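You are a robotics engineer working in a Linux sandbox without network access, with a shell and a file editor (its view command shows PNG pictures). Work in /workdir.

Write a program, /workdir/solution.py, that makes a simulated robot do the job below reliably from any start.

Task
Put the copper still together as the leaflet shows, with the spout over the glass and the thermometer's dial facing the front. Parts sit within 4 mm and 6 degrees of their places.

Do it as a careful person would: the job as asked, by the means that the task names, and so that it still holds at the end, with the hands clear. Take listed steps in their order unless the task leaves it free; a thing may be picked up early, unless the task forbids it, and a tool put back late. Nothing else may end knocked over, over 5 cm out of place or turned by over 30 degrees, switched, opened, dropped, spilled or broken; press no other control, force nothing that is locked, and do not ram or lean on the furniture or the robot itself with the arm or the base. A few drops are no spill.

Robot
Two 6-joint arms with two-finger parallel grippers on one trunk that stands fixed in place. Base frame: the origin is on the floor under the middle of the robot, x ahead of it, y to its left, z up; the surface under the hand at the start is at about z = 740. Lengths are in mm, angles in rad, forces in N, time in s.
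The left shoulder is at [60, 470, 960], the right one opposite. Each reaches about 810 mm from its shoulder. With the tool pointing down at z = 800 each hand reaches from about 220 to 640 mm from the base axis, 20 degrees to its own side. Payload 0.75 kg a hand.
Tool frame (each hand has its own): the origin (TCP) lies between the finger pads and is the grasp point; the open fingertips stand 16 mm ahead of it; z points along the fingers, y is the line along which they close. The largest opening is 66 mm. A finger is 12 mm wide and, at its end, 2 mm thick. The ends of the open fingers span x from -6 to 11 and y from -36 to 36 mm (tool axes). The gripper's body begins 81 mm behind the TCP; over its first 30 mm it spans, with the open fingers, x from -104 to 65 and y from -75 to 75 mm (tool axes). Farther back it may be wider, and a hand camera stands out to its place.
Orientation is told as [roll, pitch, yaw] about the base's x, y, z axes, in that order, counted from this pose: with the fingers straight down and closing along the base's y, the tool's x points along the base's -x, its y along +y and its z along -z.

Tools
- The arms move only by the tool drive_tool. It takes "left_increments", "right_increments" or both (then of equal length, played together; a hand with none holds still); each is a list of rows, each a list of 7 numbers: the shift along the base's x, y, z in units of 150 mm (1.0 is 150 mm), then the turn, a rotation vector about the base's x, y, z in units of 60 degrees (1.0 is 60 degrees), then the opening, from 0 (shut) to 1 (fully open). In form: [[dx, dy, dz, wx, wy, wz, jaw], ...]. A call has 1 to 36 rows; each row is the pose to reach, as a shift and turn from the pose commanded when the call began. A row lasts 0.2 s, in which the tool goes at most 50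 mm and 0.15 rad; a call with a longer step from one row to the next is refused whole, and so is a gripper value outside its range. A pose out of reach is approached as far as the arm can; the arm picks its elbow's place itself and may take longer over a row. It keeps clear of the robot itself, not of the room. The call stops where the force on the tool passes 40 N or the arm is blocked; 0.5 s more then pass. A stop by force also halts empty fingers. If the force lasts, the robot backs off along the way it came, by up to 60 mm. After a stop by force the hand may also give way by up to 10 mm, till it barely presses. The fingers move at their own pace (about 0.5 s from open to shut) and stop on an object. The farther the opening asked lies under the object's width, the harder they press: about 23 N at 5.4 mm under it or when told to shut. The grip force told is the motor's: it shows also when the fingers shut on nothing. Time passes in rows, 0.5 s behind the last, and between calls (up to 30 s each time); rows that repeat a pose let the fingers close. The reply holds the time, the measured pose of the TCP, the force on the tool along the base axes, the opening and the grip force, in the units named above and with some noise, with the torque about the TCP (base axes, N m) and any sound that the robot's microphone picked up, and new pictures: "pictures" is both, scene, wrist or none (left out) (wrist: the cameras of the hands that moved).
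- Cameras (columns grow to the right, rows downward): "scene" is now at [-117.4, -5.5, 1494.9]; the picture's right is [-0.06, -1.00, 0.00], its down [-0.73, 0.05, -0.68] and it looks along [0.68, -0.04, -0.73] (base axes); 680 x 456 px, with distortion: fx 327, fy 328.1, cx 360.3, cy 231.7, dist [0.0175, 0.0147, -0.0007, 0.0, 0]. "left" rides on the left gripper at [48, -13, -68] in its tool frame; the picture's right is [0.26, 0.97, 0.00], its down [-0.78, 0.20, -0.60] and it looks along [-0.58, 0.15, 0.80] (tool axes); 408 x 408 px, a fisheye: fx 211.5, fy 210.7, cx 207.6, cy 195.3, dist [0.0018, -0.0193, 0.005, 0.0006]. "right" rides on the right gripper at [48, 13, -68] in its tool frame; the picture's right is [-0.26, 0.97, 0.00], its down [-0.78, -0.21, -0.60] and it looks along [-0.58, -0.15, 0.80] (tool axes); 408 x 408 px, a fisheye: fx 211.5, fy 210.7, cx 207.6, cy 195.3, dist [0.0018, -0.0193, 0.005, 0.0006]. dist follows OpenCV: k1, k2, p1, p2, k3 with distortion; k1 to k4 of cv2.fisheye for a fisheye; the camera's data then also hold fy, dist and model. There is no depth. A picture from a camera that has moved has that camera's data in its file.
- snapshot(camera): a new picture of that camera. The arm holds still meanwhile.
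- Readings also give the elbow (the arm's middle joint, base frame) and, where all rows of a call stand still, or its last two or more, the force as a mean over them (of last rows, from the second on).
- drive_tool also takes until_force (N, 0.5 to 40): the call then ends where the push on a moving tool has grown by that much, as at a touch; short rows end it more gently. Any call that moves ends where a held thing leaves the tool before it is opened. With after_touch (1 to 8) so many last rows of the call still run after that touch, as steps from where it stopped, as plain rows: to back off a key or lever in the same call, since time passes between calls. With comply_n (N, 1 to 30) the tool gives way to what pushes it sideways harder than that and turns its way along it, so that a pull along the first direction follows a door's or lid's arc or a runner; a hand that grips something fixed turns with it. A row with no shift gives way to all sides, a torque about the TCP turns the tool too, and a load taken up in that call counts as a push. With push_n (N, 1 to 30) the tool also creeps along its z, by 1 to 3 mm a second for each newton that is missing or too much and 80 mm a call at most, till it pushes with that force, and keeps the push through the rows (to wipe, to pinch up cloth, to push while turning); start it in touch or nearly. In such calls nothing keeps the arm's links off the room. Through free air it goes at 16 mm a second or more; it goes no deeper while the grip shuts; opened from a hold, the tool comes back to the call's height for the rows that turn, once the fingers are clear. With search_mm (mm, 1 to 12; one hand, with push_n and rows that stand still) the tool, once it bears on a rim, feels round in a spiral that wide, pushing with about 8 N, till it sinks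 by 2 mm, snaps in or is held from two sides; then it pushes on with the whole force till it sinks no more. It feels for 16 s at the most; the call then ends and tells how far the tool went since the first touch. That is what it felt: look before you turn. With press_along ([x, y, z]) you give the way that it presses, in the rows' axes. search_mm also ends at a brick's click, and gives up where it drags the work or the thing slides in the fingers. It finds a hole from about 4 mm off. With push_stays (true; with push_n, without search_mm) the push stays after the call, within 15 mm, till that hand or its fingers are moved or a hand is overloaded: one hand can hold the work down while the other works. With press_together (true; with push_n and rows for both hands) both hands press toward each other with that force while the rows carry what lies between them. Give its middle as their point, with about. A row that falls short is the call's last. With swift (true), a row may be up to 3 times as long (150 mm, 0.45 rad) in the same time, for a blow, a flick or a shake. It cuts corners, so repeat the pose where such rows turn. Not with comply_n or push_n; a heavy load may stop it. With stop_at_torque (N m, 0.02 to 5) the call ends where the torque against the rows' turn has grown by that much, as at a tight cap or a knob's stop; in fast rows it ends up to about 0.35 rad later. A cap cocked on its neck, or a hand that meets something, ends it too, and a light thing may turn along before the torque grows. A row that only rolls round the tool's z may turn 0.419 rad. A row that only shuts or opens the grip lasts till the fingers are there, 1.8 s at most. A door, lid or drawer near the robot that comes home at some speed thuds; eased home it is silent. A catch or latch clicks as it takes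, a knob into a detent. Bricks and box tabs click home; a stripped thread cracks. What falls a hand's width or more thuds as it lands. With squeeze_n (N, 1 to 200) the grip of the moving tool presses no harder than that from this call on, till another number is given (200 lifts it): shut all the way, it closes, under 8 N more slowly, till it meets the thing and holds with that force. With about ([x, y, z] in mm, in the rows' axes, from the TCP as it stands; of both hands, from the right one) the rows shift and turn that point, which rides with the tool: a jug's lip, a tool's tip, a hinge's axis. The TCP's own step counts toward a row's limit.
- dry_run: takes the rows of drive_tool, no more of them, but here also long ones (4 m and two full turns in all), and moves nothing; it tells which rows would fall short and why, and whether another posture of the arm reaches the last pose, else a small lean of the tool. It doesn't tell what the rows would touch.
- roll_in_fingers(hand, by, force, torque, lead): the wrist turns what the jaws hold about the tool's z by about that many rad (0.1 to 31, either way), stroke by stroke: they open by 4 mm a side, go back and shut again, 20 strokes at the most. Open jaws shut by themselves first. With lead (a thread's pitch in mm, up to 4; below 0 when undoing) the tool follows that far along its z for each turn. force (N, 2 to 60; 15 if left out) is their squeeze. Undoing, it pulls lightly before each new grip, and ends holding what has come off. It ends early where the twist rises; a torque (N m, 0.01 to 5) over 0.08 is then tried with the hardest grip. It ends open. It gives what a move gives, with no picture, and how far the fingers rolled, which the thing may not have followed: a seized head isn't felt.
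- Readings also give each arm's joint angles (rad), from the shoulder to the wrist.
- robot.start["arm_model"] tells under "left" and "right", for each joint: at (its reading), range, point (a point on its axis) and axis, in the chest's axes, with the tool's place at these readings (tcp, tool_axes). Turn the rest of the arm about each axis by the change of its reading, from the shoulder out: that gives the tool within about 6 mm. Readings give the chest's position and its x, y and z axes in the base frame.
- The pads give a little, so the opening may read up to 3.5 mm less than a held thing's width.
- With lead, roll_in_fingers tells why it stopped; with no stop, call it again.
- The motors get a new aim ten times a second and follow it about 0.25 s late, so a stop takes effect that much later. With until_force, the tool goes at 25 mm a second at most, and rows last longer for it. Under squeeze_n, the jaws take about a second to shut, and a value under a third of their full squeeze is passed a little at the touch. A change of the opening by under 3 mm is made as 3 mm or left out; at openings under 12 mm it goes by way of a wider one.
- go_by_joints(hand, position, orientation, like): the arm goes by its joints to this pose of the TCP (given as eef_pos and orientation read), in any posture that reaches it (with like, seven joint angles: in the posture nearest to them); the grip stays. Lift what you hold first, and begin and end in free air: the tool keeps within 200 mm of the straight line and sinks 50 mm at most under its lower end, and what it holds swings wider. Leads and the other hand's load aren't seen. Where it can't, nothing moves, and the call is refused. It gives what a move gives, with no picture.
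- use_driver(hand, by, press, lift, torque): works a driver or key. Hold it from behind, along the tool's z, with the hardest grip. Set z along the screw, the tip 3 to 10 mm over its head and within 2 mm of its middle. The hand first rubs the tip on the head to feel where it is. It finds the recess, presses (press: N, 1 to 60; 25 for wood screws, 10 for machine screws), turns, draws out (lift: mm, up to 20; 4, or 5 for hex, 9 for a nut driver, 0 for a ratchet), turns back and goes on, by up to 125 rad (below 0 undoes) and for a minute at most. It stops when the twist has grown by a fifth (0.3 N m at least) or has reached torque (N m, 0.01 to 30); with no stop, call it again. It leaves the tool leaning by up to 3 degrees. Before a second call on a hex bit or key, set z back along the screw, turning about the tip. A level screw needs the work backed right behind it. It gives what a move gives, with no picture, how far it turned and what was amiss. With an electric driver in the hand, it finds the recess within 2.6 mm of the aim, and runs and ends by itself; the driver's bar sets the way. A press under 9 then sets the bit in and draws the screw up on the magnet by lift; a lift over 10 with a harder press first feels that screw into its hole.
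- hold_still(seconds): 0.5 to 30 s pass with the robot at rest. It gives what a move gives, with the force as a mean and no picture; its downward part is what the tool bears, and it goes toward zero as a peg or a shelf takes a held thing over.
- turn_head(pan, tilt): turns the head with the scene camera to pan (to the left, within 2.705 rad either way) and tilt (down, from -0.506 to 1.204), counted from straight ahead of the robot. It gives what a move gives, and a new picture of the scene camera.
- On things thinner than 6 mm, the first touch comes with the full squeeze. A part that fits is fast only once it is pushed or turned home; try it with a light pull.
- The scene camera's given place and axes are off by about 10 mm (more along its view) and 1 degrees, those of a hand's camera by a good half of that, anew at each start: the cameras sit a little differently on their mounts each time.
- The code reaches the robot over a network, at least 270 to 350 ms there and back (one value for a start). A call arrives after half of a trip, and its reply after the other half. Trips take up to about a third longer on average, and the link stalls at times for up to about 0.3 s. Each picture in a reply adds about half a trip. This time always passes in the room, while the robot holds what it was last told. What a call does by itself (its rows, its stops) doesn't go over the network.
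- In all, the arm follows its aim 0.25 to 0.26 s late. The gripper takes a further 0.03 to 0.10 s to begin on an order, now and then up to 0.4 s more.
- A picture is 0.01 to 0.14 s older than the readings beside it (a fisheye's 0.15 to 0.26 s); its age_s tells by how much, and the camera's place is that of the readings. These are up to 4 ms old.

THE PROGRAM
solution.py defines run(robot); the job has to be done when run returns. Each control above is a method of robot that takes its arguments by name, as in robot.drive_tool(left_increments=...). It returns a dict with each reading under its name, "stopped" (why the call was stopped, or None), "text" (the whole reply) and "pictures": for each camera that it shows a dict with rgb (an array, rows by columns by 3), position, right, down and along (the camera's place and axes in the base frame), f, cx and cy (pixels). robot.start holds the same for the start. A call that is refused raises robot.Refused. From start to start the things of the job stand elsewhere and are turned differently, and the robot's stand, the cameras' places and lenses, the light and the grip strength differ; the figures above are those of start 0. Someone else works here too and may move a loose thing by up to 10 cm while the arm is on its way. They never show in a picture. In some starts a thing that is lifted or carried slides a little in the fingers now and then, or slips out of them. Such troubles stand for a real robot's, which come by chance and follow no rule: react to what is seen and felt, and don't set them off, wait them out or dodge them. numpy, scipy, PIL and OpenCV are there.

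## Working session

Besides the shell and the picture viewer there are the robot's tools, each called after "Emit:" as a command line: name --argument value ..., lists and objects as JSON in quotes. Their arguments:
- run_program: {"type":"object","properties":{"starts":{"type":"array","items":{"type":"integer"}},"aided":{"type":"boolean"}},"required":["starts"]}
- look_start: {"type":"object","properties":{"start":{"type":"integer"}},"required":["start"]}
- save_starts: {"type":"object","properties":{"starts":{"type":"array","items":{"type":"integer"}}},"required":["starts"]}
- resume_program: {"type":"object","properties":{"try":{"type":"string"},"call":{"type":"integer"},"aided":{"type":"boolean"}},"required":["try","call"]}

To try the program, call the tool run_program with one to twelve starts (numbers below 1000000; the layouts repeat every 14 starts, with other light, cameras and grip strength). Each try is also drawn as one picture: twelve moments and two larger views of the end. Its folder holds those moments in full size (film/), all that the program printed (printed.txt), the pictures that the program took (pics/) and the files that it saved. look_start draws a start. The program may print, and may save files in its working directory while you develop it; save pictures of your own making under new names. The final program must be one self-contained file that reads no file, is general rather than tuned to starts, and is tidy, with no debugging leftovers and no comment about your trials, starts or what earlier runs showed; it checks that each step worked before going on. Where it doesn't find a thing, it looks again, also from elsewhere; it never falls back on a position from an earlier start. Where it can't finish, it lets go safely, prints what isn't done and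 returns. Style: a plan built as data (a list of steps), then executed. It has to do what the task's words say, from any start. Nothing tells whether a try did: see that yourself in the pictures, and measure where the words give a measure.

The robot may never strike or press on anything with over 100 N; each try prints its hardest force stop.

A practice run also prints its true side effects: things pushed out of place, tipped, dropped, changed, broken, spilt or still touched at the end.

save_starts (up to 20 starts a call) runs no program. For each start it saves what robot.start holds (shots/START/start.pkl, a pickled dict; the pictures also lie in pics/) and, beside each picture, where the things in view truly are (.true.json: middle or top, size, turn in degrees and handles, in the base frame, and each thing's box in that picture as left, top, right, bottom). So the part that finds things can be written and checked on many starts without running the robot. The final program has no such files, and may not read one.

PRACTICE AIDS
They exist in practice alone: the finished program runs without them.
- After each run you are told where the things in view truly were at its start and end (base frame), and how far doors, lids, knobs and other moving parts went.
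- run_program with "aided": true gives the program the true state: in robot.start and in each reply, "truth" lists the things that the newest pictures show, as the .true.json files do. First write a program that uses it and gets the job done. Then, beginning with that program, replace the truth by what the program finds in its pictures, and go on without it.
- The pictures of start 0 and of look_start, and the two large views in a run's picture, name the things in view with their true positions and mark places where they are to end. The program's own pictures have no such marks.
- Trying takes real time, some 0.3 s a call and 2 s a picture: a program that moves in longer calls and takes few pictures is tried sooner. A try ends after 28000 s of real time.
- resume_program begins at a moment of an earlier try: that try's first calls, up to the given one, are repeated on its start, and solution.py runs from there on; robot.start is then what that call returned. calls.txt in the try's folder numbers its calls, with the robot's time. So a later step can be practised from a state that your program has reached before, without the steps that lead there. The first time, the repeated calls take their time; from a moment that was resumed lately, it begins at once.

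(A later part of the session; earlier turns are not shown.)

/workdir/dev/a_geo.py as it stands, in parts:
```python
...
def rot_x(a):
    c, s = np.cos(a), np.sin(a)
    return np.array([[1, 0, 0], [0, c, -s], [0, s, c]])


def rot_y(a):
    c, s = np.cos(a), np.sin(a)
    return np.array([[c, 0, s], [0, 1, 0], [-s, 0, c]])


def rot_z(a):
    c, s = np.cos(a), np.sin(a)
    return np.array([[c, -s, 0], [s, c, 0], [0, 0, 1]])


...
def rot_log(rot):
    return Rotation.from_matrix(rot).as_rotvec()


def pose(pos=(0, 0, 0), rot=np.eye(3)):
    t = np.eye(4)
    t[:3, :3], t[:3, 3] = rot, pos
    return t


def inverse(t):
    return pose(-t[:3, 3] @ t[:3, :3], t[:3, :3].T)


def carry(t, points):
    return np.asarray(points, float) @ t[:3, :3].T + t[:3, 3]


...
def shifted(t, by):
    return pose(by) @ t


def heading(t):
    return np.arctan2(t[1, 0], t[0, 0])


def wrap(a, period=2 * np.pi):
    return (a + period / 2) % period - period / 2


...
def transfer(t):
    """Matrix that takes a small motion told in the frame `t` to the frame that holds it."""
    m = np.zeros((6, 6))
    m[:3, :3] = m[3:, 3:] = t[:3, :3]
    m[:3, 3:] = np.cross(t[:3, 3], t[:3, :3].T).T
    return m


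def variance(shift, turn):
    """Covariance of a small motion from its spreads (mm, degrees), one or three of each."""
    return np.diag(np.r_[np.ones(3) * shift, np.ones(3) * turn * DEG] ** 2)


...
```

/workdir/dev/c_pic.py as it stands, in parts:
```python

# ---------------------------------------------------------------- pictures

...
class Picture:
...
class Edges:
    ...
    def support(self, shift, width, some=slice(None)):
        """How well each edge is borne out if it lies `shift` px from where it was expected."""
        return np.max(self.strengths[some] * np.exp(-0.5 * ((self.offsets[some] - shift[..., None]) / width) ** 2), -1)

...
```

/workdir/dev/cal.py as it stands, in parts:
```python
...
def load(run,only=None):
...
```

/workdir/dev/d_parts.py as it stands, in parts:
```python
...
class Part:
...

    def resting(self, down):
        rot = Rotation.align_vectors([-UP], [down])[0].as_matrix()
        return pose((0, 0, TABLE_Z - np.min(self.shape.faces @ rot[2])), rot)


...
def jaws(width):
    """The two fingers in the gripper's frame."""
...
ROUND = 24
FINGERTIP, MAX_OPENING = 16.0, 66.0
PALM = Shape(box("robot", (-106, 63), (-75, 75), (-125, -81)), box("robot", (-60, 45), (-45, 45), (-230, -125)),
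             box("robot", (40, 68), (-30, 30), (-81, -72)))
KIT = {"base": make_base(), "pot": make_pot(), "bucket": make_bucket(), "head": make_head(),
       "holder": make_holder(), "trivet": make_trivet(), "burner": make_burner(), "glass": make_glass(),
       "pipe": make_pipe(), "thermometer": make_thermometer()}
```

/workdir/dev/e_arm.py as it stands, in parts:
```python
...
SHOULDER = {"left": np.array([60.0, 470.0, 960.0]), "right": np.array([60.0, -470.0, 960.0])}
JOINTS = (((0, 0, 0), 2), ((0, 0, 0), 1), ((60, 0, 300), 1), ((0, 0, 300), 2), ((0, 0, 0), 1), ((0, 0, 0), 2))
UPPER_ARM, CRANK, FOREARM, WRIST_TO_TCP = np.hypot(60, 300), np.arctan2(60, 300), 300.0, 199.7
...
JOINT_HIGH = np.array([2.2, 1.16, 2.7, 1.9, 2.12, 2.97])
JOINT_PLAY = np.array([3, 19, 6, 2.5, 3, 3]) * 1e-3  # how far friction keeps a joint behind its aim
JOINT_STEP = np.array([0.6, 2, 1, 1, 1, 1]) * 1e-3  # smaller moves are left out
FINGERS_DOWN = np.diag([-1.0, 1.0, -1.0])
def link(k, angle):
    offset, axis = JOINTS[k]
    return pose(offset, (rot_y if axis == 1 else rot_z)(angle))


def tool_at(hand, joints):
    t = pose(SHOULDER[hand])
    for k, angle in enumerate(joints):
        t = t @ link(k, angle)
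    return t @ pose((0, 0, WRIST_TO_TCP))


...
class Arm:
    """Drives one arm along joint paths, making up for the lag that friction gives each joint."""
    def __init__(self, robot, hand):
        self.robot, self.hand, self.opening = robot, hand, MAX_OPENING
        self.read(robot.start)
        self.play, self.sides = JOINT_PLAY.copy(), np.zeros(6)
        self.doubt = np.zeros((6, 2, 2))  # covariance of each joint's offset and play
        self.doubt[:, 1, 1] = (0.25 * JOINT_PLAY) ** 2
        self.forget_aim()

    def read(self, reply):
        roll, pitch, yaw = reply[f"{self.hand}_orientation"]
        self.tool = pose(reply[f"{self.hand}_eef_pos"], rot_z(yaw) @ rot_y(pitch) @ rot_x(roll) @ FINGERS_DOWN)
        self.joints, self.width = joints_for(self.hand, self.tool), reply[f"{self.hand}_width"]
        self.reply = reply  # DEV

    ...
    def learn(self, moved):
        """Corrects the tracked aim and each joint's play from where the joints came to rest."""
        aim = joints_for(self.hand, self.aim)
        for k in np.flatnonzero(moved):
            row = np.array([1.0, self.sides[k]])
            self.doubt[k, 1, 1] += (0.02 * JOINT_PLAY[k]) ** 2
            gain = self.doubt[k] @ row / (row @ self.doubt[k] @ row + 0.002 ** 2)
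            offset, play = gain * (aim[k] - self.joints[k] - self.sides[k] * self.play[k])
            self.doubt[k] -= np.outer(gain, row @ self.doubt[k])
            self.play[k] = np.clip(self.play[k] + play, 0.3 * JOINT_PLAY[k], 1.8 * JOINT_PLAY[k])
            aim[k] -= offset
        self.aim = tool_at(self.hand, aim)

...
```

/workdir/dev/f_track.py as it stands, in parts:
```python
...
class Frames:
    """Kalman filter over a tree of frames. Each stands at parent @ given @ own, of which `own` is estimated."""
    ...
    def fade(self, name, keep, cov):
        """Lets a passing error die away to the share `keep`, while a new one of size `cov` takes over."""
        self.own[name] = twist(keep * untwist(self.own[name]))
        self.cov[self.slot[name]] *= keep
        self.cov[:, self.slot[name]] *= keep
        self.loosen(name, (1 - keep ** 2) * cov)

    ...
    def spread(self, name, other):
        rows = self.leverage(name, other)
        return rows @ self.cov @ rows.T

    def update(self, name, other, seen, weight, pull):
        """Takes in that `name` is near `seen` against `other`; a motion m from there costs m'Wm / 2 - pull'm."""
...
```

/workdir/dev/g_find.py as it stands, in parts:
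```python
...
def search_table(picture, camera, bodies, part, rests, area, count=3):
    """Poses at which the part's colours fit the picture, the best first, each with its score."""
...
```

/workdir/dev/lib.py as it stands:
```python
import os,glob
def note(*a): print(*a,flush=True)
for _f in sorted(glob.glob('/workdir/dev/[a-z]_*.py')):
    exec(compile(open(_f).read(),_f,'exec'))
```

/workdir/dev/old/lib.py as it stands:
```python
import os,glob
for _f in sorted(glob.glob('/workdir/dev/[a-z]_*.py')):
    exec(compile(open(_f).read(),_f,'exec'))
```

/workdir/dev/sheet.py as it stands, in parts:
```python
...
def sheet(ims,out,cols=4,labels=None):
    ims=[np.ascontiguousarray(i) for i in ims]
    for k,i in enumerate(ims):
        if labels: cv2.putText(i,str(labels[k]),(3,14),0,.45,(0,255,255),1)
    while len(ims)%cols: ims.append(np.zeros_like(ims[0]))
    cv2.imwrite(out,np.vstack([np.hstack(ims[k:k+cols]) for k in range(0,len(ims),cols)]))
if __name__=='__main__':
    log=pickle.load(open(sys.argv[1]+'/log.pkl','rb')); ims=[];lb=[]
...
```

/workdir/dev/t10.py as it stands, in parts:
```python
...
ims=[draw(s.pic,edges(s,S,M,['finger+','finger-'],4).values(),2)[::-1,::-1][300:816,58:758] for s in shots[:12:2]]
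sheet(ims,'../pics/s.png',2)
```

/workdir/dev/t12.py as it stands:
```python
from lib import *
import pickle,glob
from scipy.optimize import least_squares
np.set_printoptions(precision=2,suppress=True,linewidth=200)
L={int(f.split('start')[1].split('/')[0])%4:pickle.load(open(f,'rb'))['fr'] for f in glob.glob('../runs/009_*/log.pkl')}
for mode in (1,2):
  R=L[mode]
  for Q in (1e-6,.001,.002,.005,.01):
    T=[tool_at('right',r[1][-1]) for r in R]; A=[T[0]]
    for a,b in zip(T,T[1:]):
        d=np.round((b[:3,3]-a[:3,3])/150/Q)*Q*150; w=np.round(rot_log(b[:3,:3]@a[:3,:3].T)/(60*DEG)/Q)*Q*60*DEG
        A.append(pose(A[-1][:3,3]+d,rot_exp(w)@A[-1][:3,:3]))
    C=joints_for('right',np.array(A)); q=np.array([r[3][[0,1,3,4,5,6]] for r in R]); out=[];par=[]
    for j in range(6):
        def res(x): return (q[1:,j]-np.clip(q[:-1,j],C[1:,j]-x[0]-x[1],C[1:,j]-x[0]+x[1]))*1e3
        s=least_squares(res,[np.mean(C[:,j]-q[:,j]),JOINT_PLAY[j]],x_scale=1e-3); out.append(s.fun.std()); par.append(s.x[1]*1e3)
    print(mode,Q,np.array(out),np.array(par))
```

```bash
cd /workdir/dev; cat >> t12.py <<'E'
print('----')
R=L[1]; C=np.array([r[1][-1] for r in R]); q=np.array([r[3][[0,1,3,4,5,6]] for r in R]); play=np.array([2.8,20.7,3.8,1.3,2.8,2.5])*1e-3
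E=[]
for k in range(1,len(R)):
    s=np.sign(q[k]-q[k-1]); ok=np.abs(q[k]-q[k-1])>.0025
    e=np.where(ok,q[k]+s*play-C[k],np.nan); E.append(e)
E=np.array(E); E-=np.nanmean(E,0); E=np.nan_to_num(E)
print('corr\n',np.corrcoef(E.T)); print('lag1',[round(np.corrcoef(E[1:,j],E[:-1,j])[0,1],2) for j in range(6)])
dC=np.diff(C,axis=0); print('corr with step\n',np.corrcoef(E.T,dC.T)[:6,6:])
X=np.array([np.r_[(b:=tool_at('right',C[k+1]+E[k]))[:3,3]-(a:=tool_at('right',C[k+1]))[:3,3],rot_log(b[:3,:3]@a[:3,:3].T)*1e3] for k in range(len(E))])
print('cart std',X.std(0)); print(np.corrcoef(X.T))
for r in L[0]: print(r[0],((r[3][[0,1,3,4,5,6]]-r[1][-1])*1e3).round(0),r[4][:3,3])
E
OPENBLAS_NUM_THREADS=1 python t12.py | sed -n '/----/,$p'
```

```text
----
corr
 [[ 1.    0.29 -0.18 -0.6   0.38  0.24]
 [ 0.29  1.   -0.56  0.08  0.64  0.03]
 [-0.18 -0.56  1.    0.06 -0.44 -0.09]
 [-0.6   0.08  0.06  1.   -0.11 -0.43]
 [ 0.38  0.64 -0.44 -0.11  1.    0.19]
 [ 0.24  0.03 -0.09 -0.43  0.19  1.  ]]
lag1 [np.float64(-0.06), np.float64(-0.18), np.float64(0.02), np.float64(-0.03), np.float64(-0.06), np.float64(-0.16)]
corr with step
 [[-0.08 -0.06 -0.27 -0.01  0.08  0.05]
 [ 0.07 -0.24 -0.38  0.09  0.24 -0.23]
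 [-0.11  0.43 -0.04  0.08  0.01  0.39]
 [-0.    0.04  0.14 -0.37  0.24 -0.26]
 [-0.23 -0.2  -0.45 -0.09  0.01 -0.01]
 [-0.03 -0.21  0.05  0.33 -0.07 -0.24]]
cart std [0.66 0.63 1.28 3.63 3.59 2.78]
[[ 1.    0.67  0.74  0.75 -0.79 -0.12]
 [ 0.67  1.    0.55  0.63 -0.51  0.14]
 [ 0.74  0.55  1.    0.76 -0.82 -0.06]
 [ 0.75  0.63  0.76  1.   -0.72 -0.09]
 [-0.79 -0.51 -0.82 -0.72  1.   -0.1 ]
 [-0.12  0.14 -0.06 -0.09 -0.1   1.  ]]
up [-2. 33. -5.  2. -2. -2.] [430.1 -77.2 992.1]
('down', 8, 0) [ -2.  21. -11.   3.   8.  -4.] [429.1 -77.7 966.3]
up [ -2.  32. -14.   2.   5.  -2.] [429.7 -76.8 995.6]
('down', 8, 0) [ -0.  19. -20.   3.   9.  -4.] [429.4 -76.4 970.1]
up [-0. 30.  4. -0. -6. -2.] [428.5 -77.5 991.4]
('down', 8, 0) [ -0.  17. -21.   3.  15.  -4.] [428.8 -76.8 970.9]
up [-2. 28.  2. -0. -4. -2.] [428.5 -77.9 992.2]
('down', 8, 0) [ -2.  16. -16.   3.   8.  -5.] [429.7 -77.  970.4]
up [-2. 27. -5. -0. -2. -2.] [429.8 -77.2 995.7]
('down', 8, 0) [ -2.  14. -28.   3.  13.  -4.] [430.3 -75.9 974.6]
up [ -2.  27. -12.  -0.   1.  -2.] [429.8 -76.4 998.4]
('down', 8, 0) [ -0.  14. -23.   3.  11.  -4.] [429.4 -76.2 973.9]
up [-2. 25. -5. -0. -2. -2.] [429.6 -77.  996.6]
('down', 2, 0) [ -0.  12. -37.   1.  18.  -4.] [430.8 -74.9 978.4]
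up [ -0.  25. -24.  -0.   8.  -2.] [ 430.   -75.6 1002.8]
('down', 2, 0) [  2.  12. -35.   1.  22.   0.] [429.8 -75.2 978.1]
up [ 2. 25. -9. -0.  3. -0.] [428.4 -76.6 998.1]
('down', 2, 0) [ -0.  12. -28.   1.  18.  -4.] [429.5 -75.9 976.1]
up [-0. 23. -3. -0.  1. -2.] [428.5 -77.4 997. ]
('down', 2, 0) [ -0.  10. -27.   1.  16.  -4.] [429.5 -75.9 976.1]
up [ -0.  23. -16.  -0.   7.  -0.] [ 429.2  -76.4 1001.1]
('down', 2, 0) [ -0.  10. -32.   1.  20.  -4.] [429.9 -75.6 977.9]
up [ -0.  23. -16.  -0.   7.  -0.] [ 429.5  -76.5 1001. ]
('down', 2, 0) [ -0.  10. -27.   1.  15.  -4.] [429.4 -75.8 976.3]
up [-2. 23. -7. -0.  0. -3.] [429.9 -77.6 998.8]
('down', 8, 4) [ -2.   9. -21.   1.  13.  -5.] [429.9 -77.2 975.4]
up [ -2.  21. -17.  -0.   8.  -3.] [ 430.2  -77.3 1002.8]
('down', 8, 4) [ -0.   9. -18.   1.  11.  -4.] [428.6 -77.  974.8]
up [-0. 21. -3. -0.  0. -2.] [428.6 -77.5 998.9]
('down', 8, 4) [ -2.   7. -16.   1.   8.  -5.] [429.9 -77.1 974.8]
up [ -2.  20. -17.  -0.   5.  -3.] [ 430.8  -77.2 1003.2]
('down', 8, 4) [ -2.   7. -20.   1.  11.  -5.] [430.  -77.3 976.2]
up [-2. 20. -3. -0. -2. -2.] [429.4 -77.7 999.5]
('down', 8, 4) [ -2.   7. -16.   1.   9.  -5.] [429.6 -77.6 975.3]
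up [ -2.  20. -21.  -0.   8.  -3.] [ 430.2  -77.  1004.8]
('down', 8, 4) [ -2.   5. -27.   1.  15.  -5.] [430.2 -76.5 978.8]
```

```bash
cd /workdir/dev
python - <<'E'
s=open('e_arm.py').read()
s=s.replace("np.array([3, 19, 6, 2.5, 3, 3]) * 1e-3","np.array([2.8, 21, 5, 1.8, 3, 2.5]) * 1e-3")
s=s.replace("JOINT_STEP =","JOINT_NOISE = np.array([1.2, 2.5, 5, 2.2, 3.7, 3]) * 1e-3  # scatter of where it comes to rest\nJOINT_STEP =")
s=s.replace("row + 0.002 ** 2)","row + JOINT_NOISE[k] ** 2)")
s=s.replace("(0.25 * JOINT_PLAY) ** 2","(0.15 * JOINT_PLAY) ** 2")
open('e_arm.py','w').write(s)
E
cat > h_world.py <<'E'


# ---------------------------------------------------------------- what the robot knows

GOOD_SUPPORT = 0.33


def on_table(part, place, shift, turn):
    """Covariance of a part's pose when it may lie anywhere near, but flat on the table."""
    spin = 0 if part.symmetry == ROUND and place[2, 2] > 0.99 else turn
    to_own = transfer(pose(rot=place[:3, :3].T))
    return to_own @ variance((shift, shift, 0.3), (0.2, 0.2, spin)) @ to_own.T


class World:
    """The arms, the cameras and the parts, with their poses kept up to date from pictures."""

    def __init__(self, robot):
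        self.robot, self.frames = robot, Frames()
        self.arms = {hand: Arm(robot, hand) for hand in HANDS}
        self.mounts, self.synced = {}, {}
        self.frames.put("scene camera", None, np.eye(4), variance((8, 8, 12), 1.0))
        for hand, arm in self.arms.items():
            chain = [(f"{hand} stand", variance(6, 0.6))]
            chain += [(f"{hand} joint {k}", variance(0, 2.2 * np.eye(3)[axis])) for k, (_, axis) in enumerate(JOINTS)]
            chain += [(f"{hand} flange", variance(3, 1.5)), (hand, SWAY), (f"{hand} camera", variance((4, 4, 5), 0.6))]
            for (name, cov), parent in zip(chain, [None] + [name for name, _ in chain]):
                self.frames.put(name, parent, np.eye(4), cov)
            self.mounts[hand] = inverse(arm.tool) @ Picture(robot.start["pictures"][hand]).told
            self.frames.given[f"{hand} stand"] = pose(SHOULDER[hand])
            self.frames.given[f"{hand} flange"] = pose(FINGERS_AT + (0, 0, WRIST_TO_TCP))
            self.frames.given[f"{hand} camera"] = pose(-FINGERS_AT) @ self.mounts[hand]
            self.synced[hand] = arm.joints
            self.sync(hand)

    def place(self, name):
        return self.frames.place(name)

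    def parts(self):
        return [name for name in KIT if name in self.frames.slot]

    def held(self, hand):
        return next((name for name in self.parts() if self.frames.parent[name] == hand), None)

    def sync(self, hand):
        joints = self.arms[hand].joints
        self.frames.fade(hand, np.exp(-np.abs(joints - self.synced[hand]).max() / 0.4), SWAY)
        self.synced[hand] = joints
        for k, angle in enumerate(joints):
            self.frames.given[f"{hand} joint {k}"] = link(k, angle)

    def calibration(self, hand):
        """What lies before and behind the nominal arm, and the offsets of its joints."""
        own = self.frames.own
        before = self.place(f"{hand} stand") @ pose(-SHOULDER[hand])
        behind = pose(FINGERS_AT) @ own[f"{hand} flange"] @ own[hand]
        return before, behind, np.array([rot_log(own[f"{hand} joint {k}"][:3, :3]).sum() for k in range(6)])

    def joints_for(self, hand, grippers):
        before, behind, offsets = self.calibration(hand)
        return joints_for(hand, inverse(before) @ grippers @ inverse(behind)) - offsets

    def grippers_at(self, hand, path):
        before, behind, offsets = self.calibration(hand)
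        return [before @ tool_at(hand, joints + offsets) @ behind for joints in path]

    def shape(self, name):
        return jaws(round(4 * self.arms[name].width) / 4) if name in HANDS else KIT[name].shape

    def bodies(self, eye, but=None):
        """The posed shapes that may show in a camera."""
        bodies = [(self.shape(name), self.place(name)) for name in (*self.parts(), *HANDS) if name != but]
        return bodies + [(PALM, self.place(hand)) for hand in HANDS if eye != f"{hand} camera"]

    def snapshot(self, camera):
        reply = self.robot.snapshot(camera=camera)
        picture = Picture(reply["pictures"][camera])
        picture.eye = f"{camera} camera"
        if camera in HANDS:
            self.arms[camera].joints = joints_for(camera, picture.told @ inverse(self.mounts[camera]))
            self.sync(camera)
        else:
            self.frames.given[picture.eye] = picture.told
        dev_shot(self, picture, reply)  # DEV
        return picture

    def fit(self, picture, name, looseness=0.0, start=None):
        cov = self.frames.spread(name, picture.eye) + looseness
        others = self.bodies(picture.eye, name)
        return Fit(picture, self.place(picture.eye), self.shape(name), others, self.place(name), cov, start)

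    def accept(self, picture, name, fit):
        dev_fit(self, picture, name, fit)  # DEV
        self.frames.update(name, picture.eye, inverse(self.place(picture.eye)) @ fit.place, fit.weight, fit.pull)

    def find(self, picture, name, area, rests=None):
        """Searches an area of the table for a part and tracks it from there on; tells whether it showed."""
        part, camera, others = KIT[name], self.place(picture.eye), self.bodies(picture.eye, name)
        found, trials = search_table(picture, camera, others, part, rests or part.rests, area), []
        for score, place in [trial for trial in found[:8] if trial[0] > max(0.3 * found[0][0], 0)]:
            self.frames.put("guess", None, place, on_table(part, place, 30, 15))
            fit = Fit(picture, camera, part.shape, others, place, self.frames.spread("guess", picture.eye), place)
            trials.append((fit.support + 0.5 * score / found[0][0], place, fit))
            dev_trial(name, score, place, fit)  # DEV
        _, place, fit = max(trials, key=lambda trial: trial[0], default=(0, None, None))
        if fit is None or fit.support < GOOD_SUPPORT:
            return False
        if name in self.parts():
            again = self.fit(picture, name, start=part.likest(fit.place, self.place(name)))
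            if again.surprise < 4.5 and again.support > fit.support - 0.06:
                self.accept(picture, name, again)
                return True
        self.frames.put(name, None, place, on_table(part, place, 30, 15))
        self.accept(picture, name, fit)
        return True
E
python - <<'E'
s=open('/workdir/dev/d_parts.py').read()
s=s.replace('''    def resting(self, down):''','''    def variants(self, place):
        """The poses that look the same as `place`."""
        return np.array([place @ pose(rot=rot_z(k * 2 * np.pi / self.symmetry)) for k in range(self.symmetry)])

    def likest(self, place, other):
        """The pose that looks the same as `place` and is turned most like `other`."""
        turn = place[:3, :3].T @ other[:3, :3]
        spin = np.arctan2(turn[1, 0] - turn[0, 1], turn[0, 0] + turn[1, 1])
        return place @ pose(rot=rot_z(spin if self.symmetry == ROUND else spin - wrap(spin, 2 * np.pi / self.symmetry)))

    def resting(self, down):''')
s=s.replace("FINGERTIP, MAX_OPENING = 16.0, 66.0\n","FINGERTIP, MAX_OPENING = 16.0, 66.0\nFINGERS_AT = np.array([2.5, 0.0, 0.0])  # the gripper's frame, midway along the fingertips' width, from the TCP\n")
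open('/workdir/dev/d_parts.py','w').write(s)
E
cat > lib.py <<'E'
import os,glob,pickle,time
os.environ.setdefault('OPENBLAS_NUM_THREADS','1')
DEVS=dict(out=None,shots=[],truth={},verbose=False,clock=0,save=False,n=0)
def note(*a): print(*a,file=DEVS['out'],flush=True)
for _f in sorted(glob.glob('/workdir/dev/[a-z]_*.py')):
    exec(compile(open(_f).read(),_f,'exec'))
cv2.setNumThreads(1)
np.set_printoptions(precision=1,suppress=True,linewidth=200)
NAMES={'still base':'base','spirit burner':'burner','iron trivet':'trivet','copper pot':'pot','onion head':'head','tasting glass':'glass','cooling bucket':'bucket','swan neck pipe':'pipe','pipe holder':'holder','dial thermometer':'thermometer'}
CEN=dict(base=(0,0,39.5),burner=(0,0,18),trivet=(0,3.5,29),pot=(0,0,44),head=(0,0,39),glass=(0,0,24),bucket=(20.5,0,52),pipe=(0,0,47.5),holder=(0,0,30),thermometer=(0,0,-8.5))
def true_pose(t):
    n=NAMES[t['name']]; R=rot_z(t['yaw']*DEG)
    if n=='thermometer' and t['tilt']>80: R=R@rot_x(-90*DEG)
    elif n=='thermometer' and t['tilt']>40: R=R@rot_y(t['tilt']*DEG)
    return n,pose(np.array(t['centre'])-R@CEN[n],R)
def take_truth(reply):
    for t in reply.get('truth') or []:
        if t['name'] in NAMES: DEVS['truth'][NAMES[t['name']]]=t
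def err(name,place):
    t=DEVS['truth'].get(name)
    if t is None: return '-'
    T=true_pose(t)[1]; place=KIT[name].likest(place,T)
    return f"{carry(place,CEN[name])-t['centre']} yaw {wrap(heading(place)-heading(T))/DEG:.1f} tilt {np.arccos(np.clip(place[2,2],-1,1))/DEG:.1f}/{t['tilt']}"
def dev_shot(w,picture,reply):
    take_truth(reply); DEVS['n']+=1; picture.n=DEVS['n']; picture.marks=[]
    DEVS['shots'].append(picture)
def dev_fit(w,picture,name,fit):
    e=fit.edges; cam=inverse(w.place(picture.eye)); picture.marks.append((name,e.pixels,e.support(np.zeros(len(e)),1.5)))
    if DEVS['verbose']: note(f'      {name} sup {fit.support:.2f} n {fit.count} surprise {fit.surprise:.1f}')
def dev_trial(name,score,place,fit):
    if DEVS['verbose']>1: note(f'        trial {name} {score:.0f} sup {fit.support:.2f} n {fit.count}',fit.place[:3,3],err(name,fit.place))
def drawn(picture,scale=2):
    im=cv2.resize(picture.rgb[:,:,::-1].astype(np.uint8),None,fx=scale,fy=scale,interpolation=cv2.INTER_CUBIC)
    for name,px,s in picture.marks:
        for u,v in zip(px,s): cv2.circle(im,tuple((((u+.5)*scale-.5)*8).round().astype(int)),5,(0,255,0) if v>.3 else (255,0,255),-1,cv2.LINE_AA,3)
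    return np.ascontiguousarray(im[::-1,::-1]) if picture.fisheye else im
E
cat > t13.py <<'E'
from lib import *
import sys
class Fake:
    def __init__(s,d): s.start=d['start']; s.r=None
    def snapshot(s,camera): return dict(pictures={camera:s.r['pic']},truth=s.r['truth'])
def feed(w,r):
    w.robot.r=r
    for h in HANDS: w.arms[h].joints=r['joints'][h]; w.arms[h].width=r['width'][h]; w.sync(h)
    return w.snapshot(r['cam'])
if __name__=='__main__':
  DEVS['verbose']=int(sys.argv[1]); ims=[]
  for f in sorted(glob.glob('../runs/00[89]_*/log.pkl')):
    d=pickle.load(open(f,'rb')); DEVS['truth']={}
    for r in d['log']: take_truth(r)
    w=World(Fake(d)); pic=feed(w,d['log'][0]); print(f)
    for n in KIT:
        t=time.time(); rests=[shifted(KIT[n].rests[0],(0,0,12))] if n=='pipe' else None
        ok=w.find(pic,n,TABLE_AREA,rests); print(' ',n,ok,f'{time.time()-t:.1f}s',err(n,w.place(n)) if ok else '')
    ims.append(drawn(pic)[200:700,150:1210])
  from sheet import sheet; sheet(ims[:4],'../pics/s.png',2)
E
python t13.py 1
```

```text
../runs/008_start14/log.pkl
  base False 0.5s 
  pot False 0.4s 
  bucket False 0.4s 
  head False 0.1s 
      holder sup 0.84 n 128 surprise 0.2
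  holder True 0.2s [-24.1  -4.3  -0. ] yaw 0.8 tilt 0.0/0
  trivet False 0.3s 
  burner False 0.1s 
      glass sup 0.50 n 109 surprise 0.1
  glass True 0.1s [-19.5 -10.7   0. ] yaw -0.0 tilt 0.0/0
  pipe False 0.3s 
      thermometer sup 0.44 n 64 surprise 2.3
  thermometer True 0.6s [ -81.5 1010.8   12.5] yaw 148.4 tilt 0.0/62
../runs/009_start15/log.pkl
  base False 0.5s 
  pot False 0.4s 
  bucket False 0.4s 
  head False 0.1s 
      holder sup 0.74 n 129 surprise 0.9
  holder True 0.3s [ 12.1 -10.5  -0. ] yaw -0.3 tilt 0.0/0
  trivet False 0.2s 
  burner False 0.1s 
  glass False 0.1s 
  pipe False 0.4s 
      thermometer sup 0.50 n 51 surprise 0.5
  thermometer True 0.6s [  67.6 -399.2  -12.5] yaw 150.3 tilt 0.0/0
../runs/009_start16/log.pkl
  base False 0.6s 
  pot False 0.3s 
  bucket False 0.5s 
  head False 0.1s 
      holder sup 0.73 n 133 surprise 0.5
  holder True 0.2s [ 5.  18.8  0. ] yaw 0.7 tilt 0.0/0
  trivet False 0.2s 
  burner False 0.1s 
  glass False 0.1s 
  pipe False 0.3s 
      thermometer sup 0.48 n 45 surprise 0.7
  thermometer True 0.6s [ -78.8 -355.7   -0.5] yaw -173.7 tilt 0.0/0
../runs/009_start17/log.pkl
  base False 0.7s 
  pot False 0.4s 
  bucket False 0.4s 
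  head False 0.1s 
      holder sup 0.74 n 174 surprise 0.3
  holder True 0.2s [27.4 24.3  0. ] yaw -0.2 tilt 0.0/0
  trivet False 0.2s 
  burner False 0.1s 
      glass sup 0.41 n 120 surprise 0.1
  glass True 0.1s [22.3 21.6 -0. ] yaw -0.0 tilt 0.0/0
  pipe False 0.3s 
      thermometer sup 0.44 n 68 surprise 1.5
  thermometer True 0.6s [ 127.  -185.7   12.5] yaw 143.3 tilt 0.0/62
../runs/009_start18/log.pkl
  base False 0.4s 
  pot False 0.3s 
  bucket False 0.4s 
  head False 0.1s 
      holder sup 0.71 n 126 surprise 0.7
  holder True 0.2s [ 4.6 -1.9 -0. ] yaw 0.7 tilt 0.0/0
  trivet False 0.1s 
  burner False 0.1s 
      glass sup 0.50 n 97 surprise 0.1
  glass True 0.1s [ 3.9 -2.8  0. ] yaw -0.0 tilt 0.0/0
  pipe False 0.4s 
      thermometer sup 0.47 n 70 surprise 2.3
  thermometer True 0.6s [ 234.9 1197.4    7.9] yaw 38.4 tilt 62.7/90
```

```bash
cd /workdir; ls dev runs; wc -l dev/*.py
```

```text
dev:
__pycache__
a_geo.py
arm5.pkl
b_mesh.py
c_pic.py
cal.pkl
cal.py
d_parts.py
e_arm.py
f_track.py
g_find.py
h_world.py
kin.py
lib.py
old
par.json
par.py
sheet.py
sheet2.py
t1.py
t10.py
t11.py
t12.py
t13.py
t2.py
t3.py
t4.py
t5.py
t6.py
t7.py
t8.py
t9.py
unfish.py
x1.py
xl.py
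xlib.py

runs:
002_start1
003_start1
004_start5
005_start2
005_start3
005_start4
006_start0
006_start7
008_start14
009_start15
009_start16
009_start17
009_start18
  109 dev/a_geo.py
  213 dev/b_mesh.py
  126 dev/c_pic.py
  133 dev/cal.py
  152 dev/d_parts.py
  124 dev/e_arm.py
  120 dev/f_track.py
   99 dev/g_find.py
  115 dev/h_world.py
   31 dev/kin.py
   36 dev/lib.py
   81 dev/par.py
   15 dev/sheet.py
    9 dev/sheet2.py
    9 dev/t1.py
   12 dev/t10.py
   11 dev/t11.py
   29 dev/t12.py
   20 dev/t13.py
   11 dev/t2.py
   15 dev/t3.py
   30 dev/t4.py
   19 dev/t5.py
    9 dev/t6.py
   22 dev/t7.py
   25 dev/t8.py
    3 dev/t9.py
   17 dev/unfish.py
   13 dev/x1.py
   84 dev/xl.py
   36 dev/xlib.py
 1728 total
```

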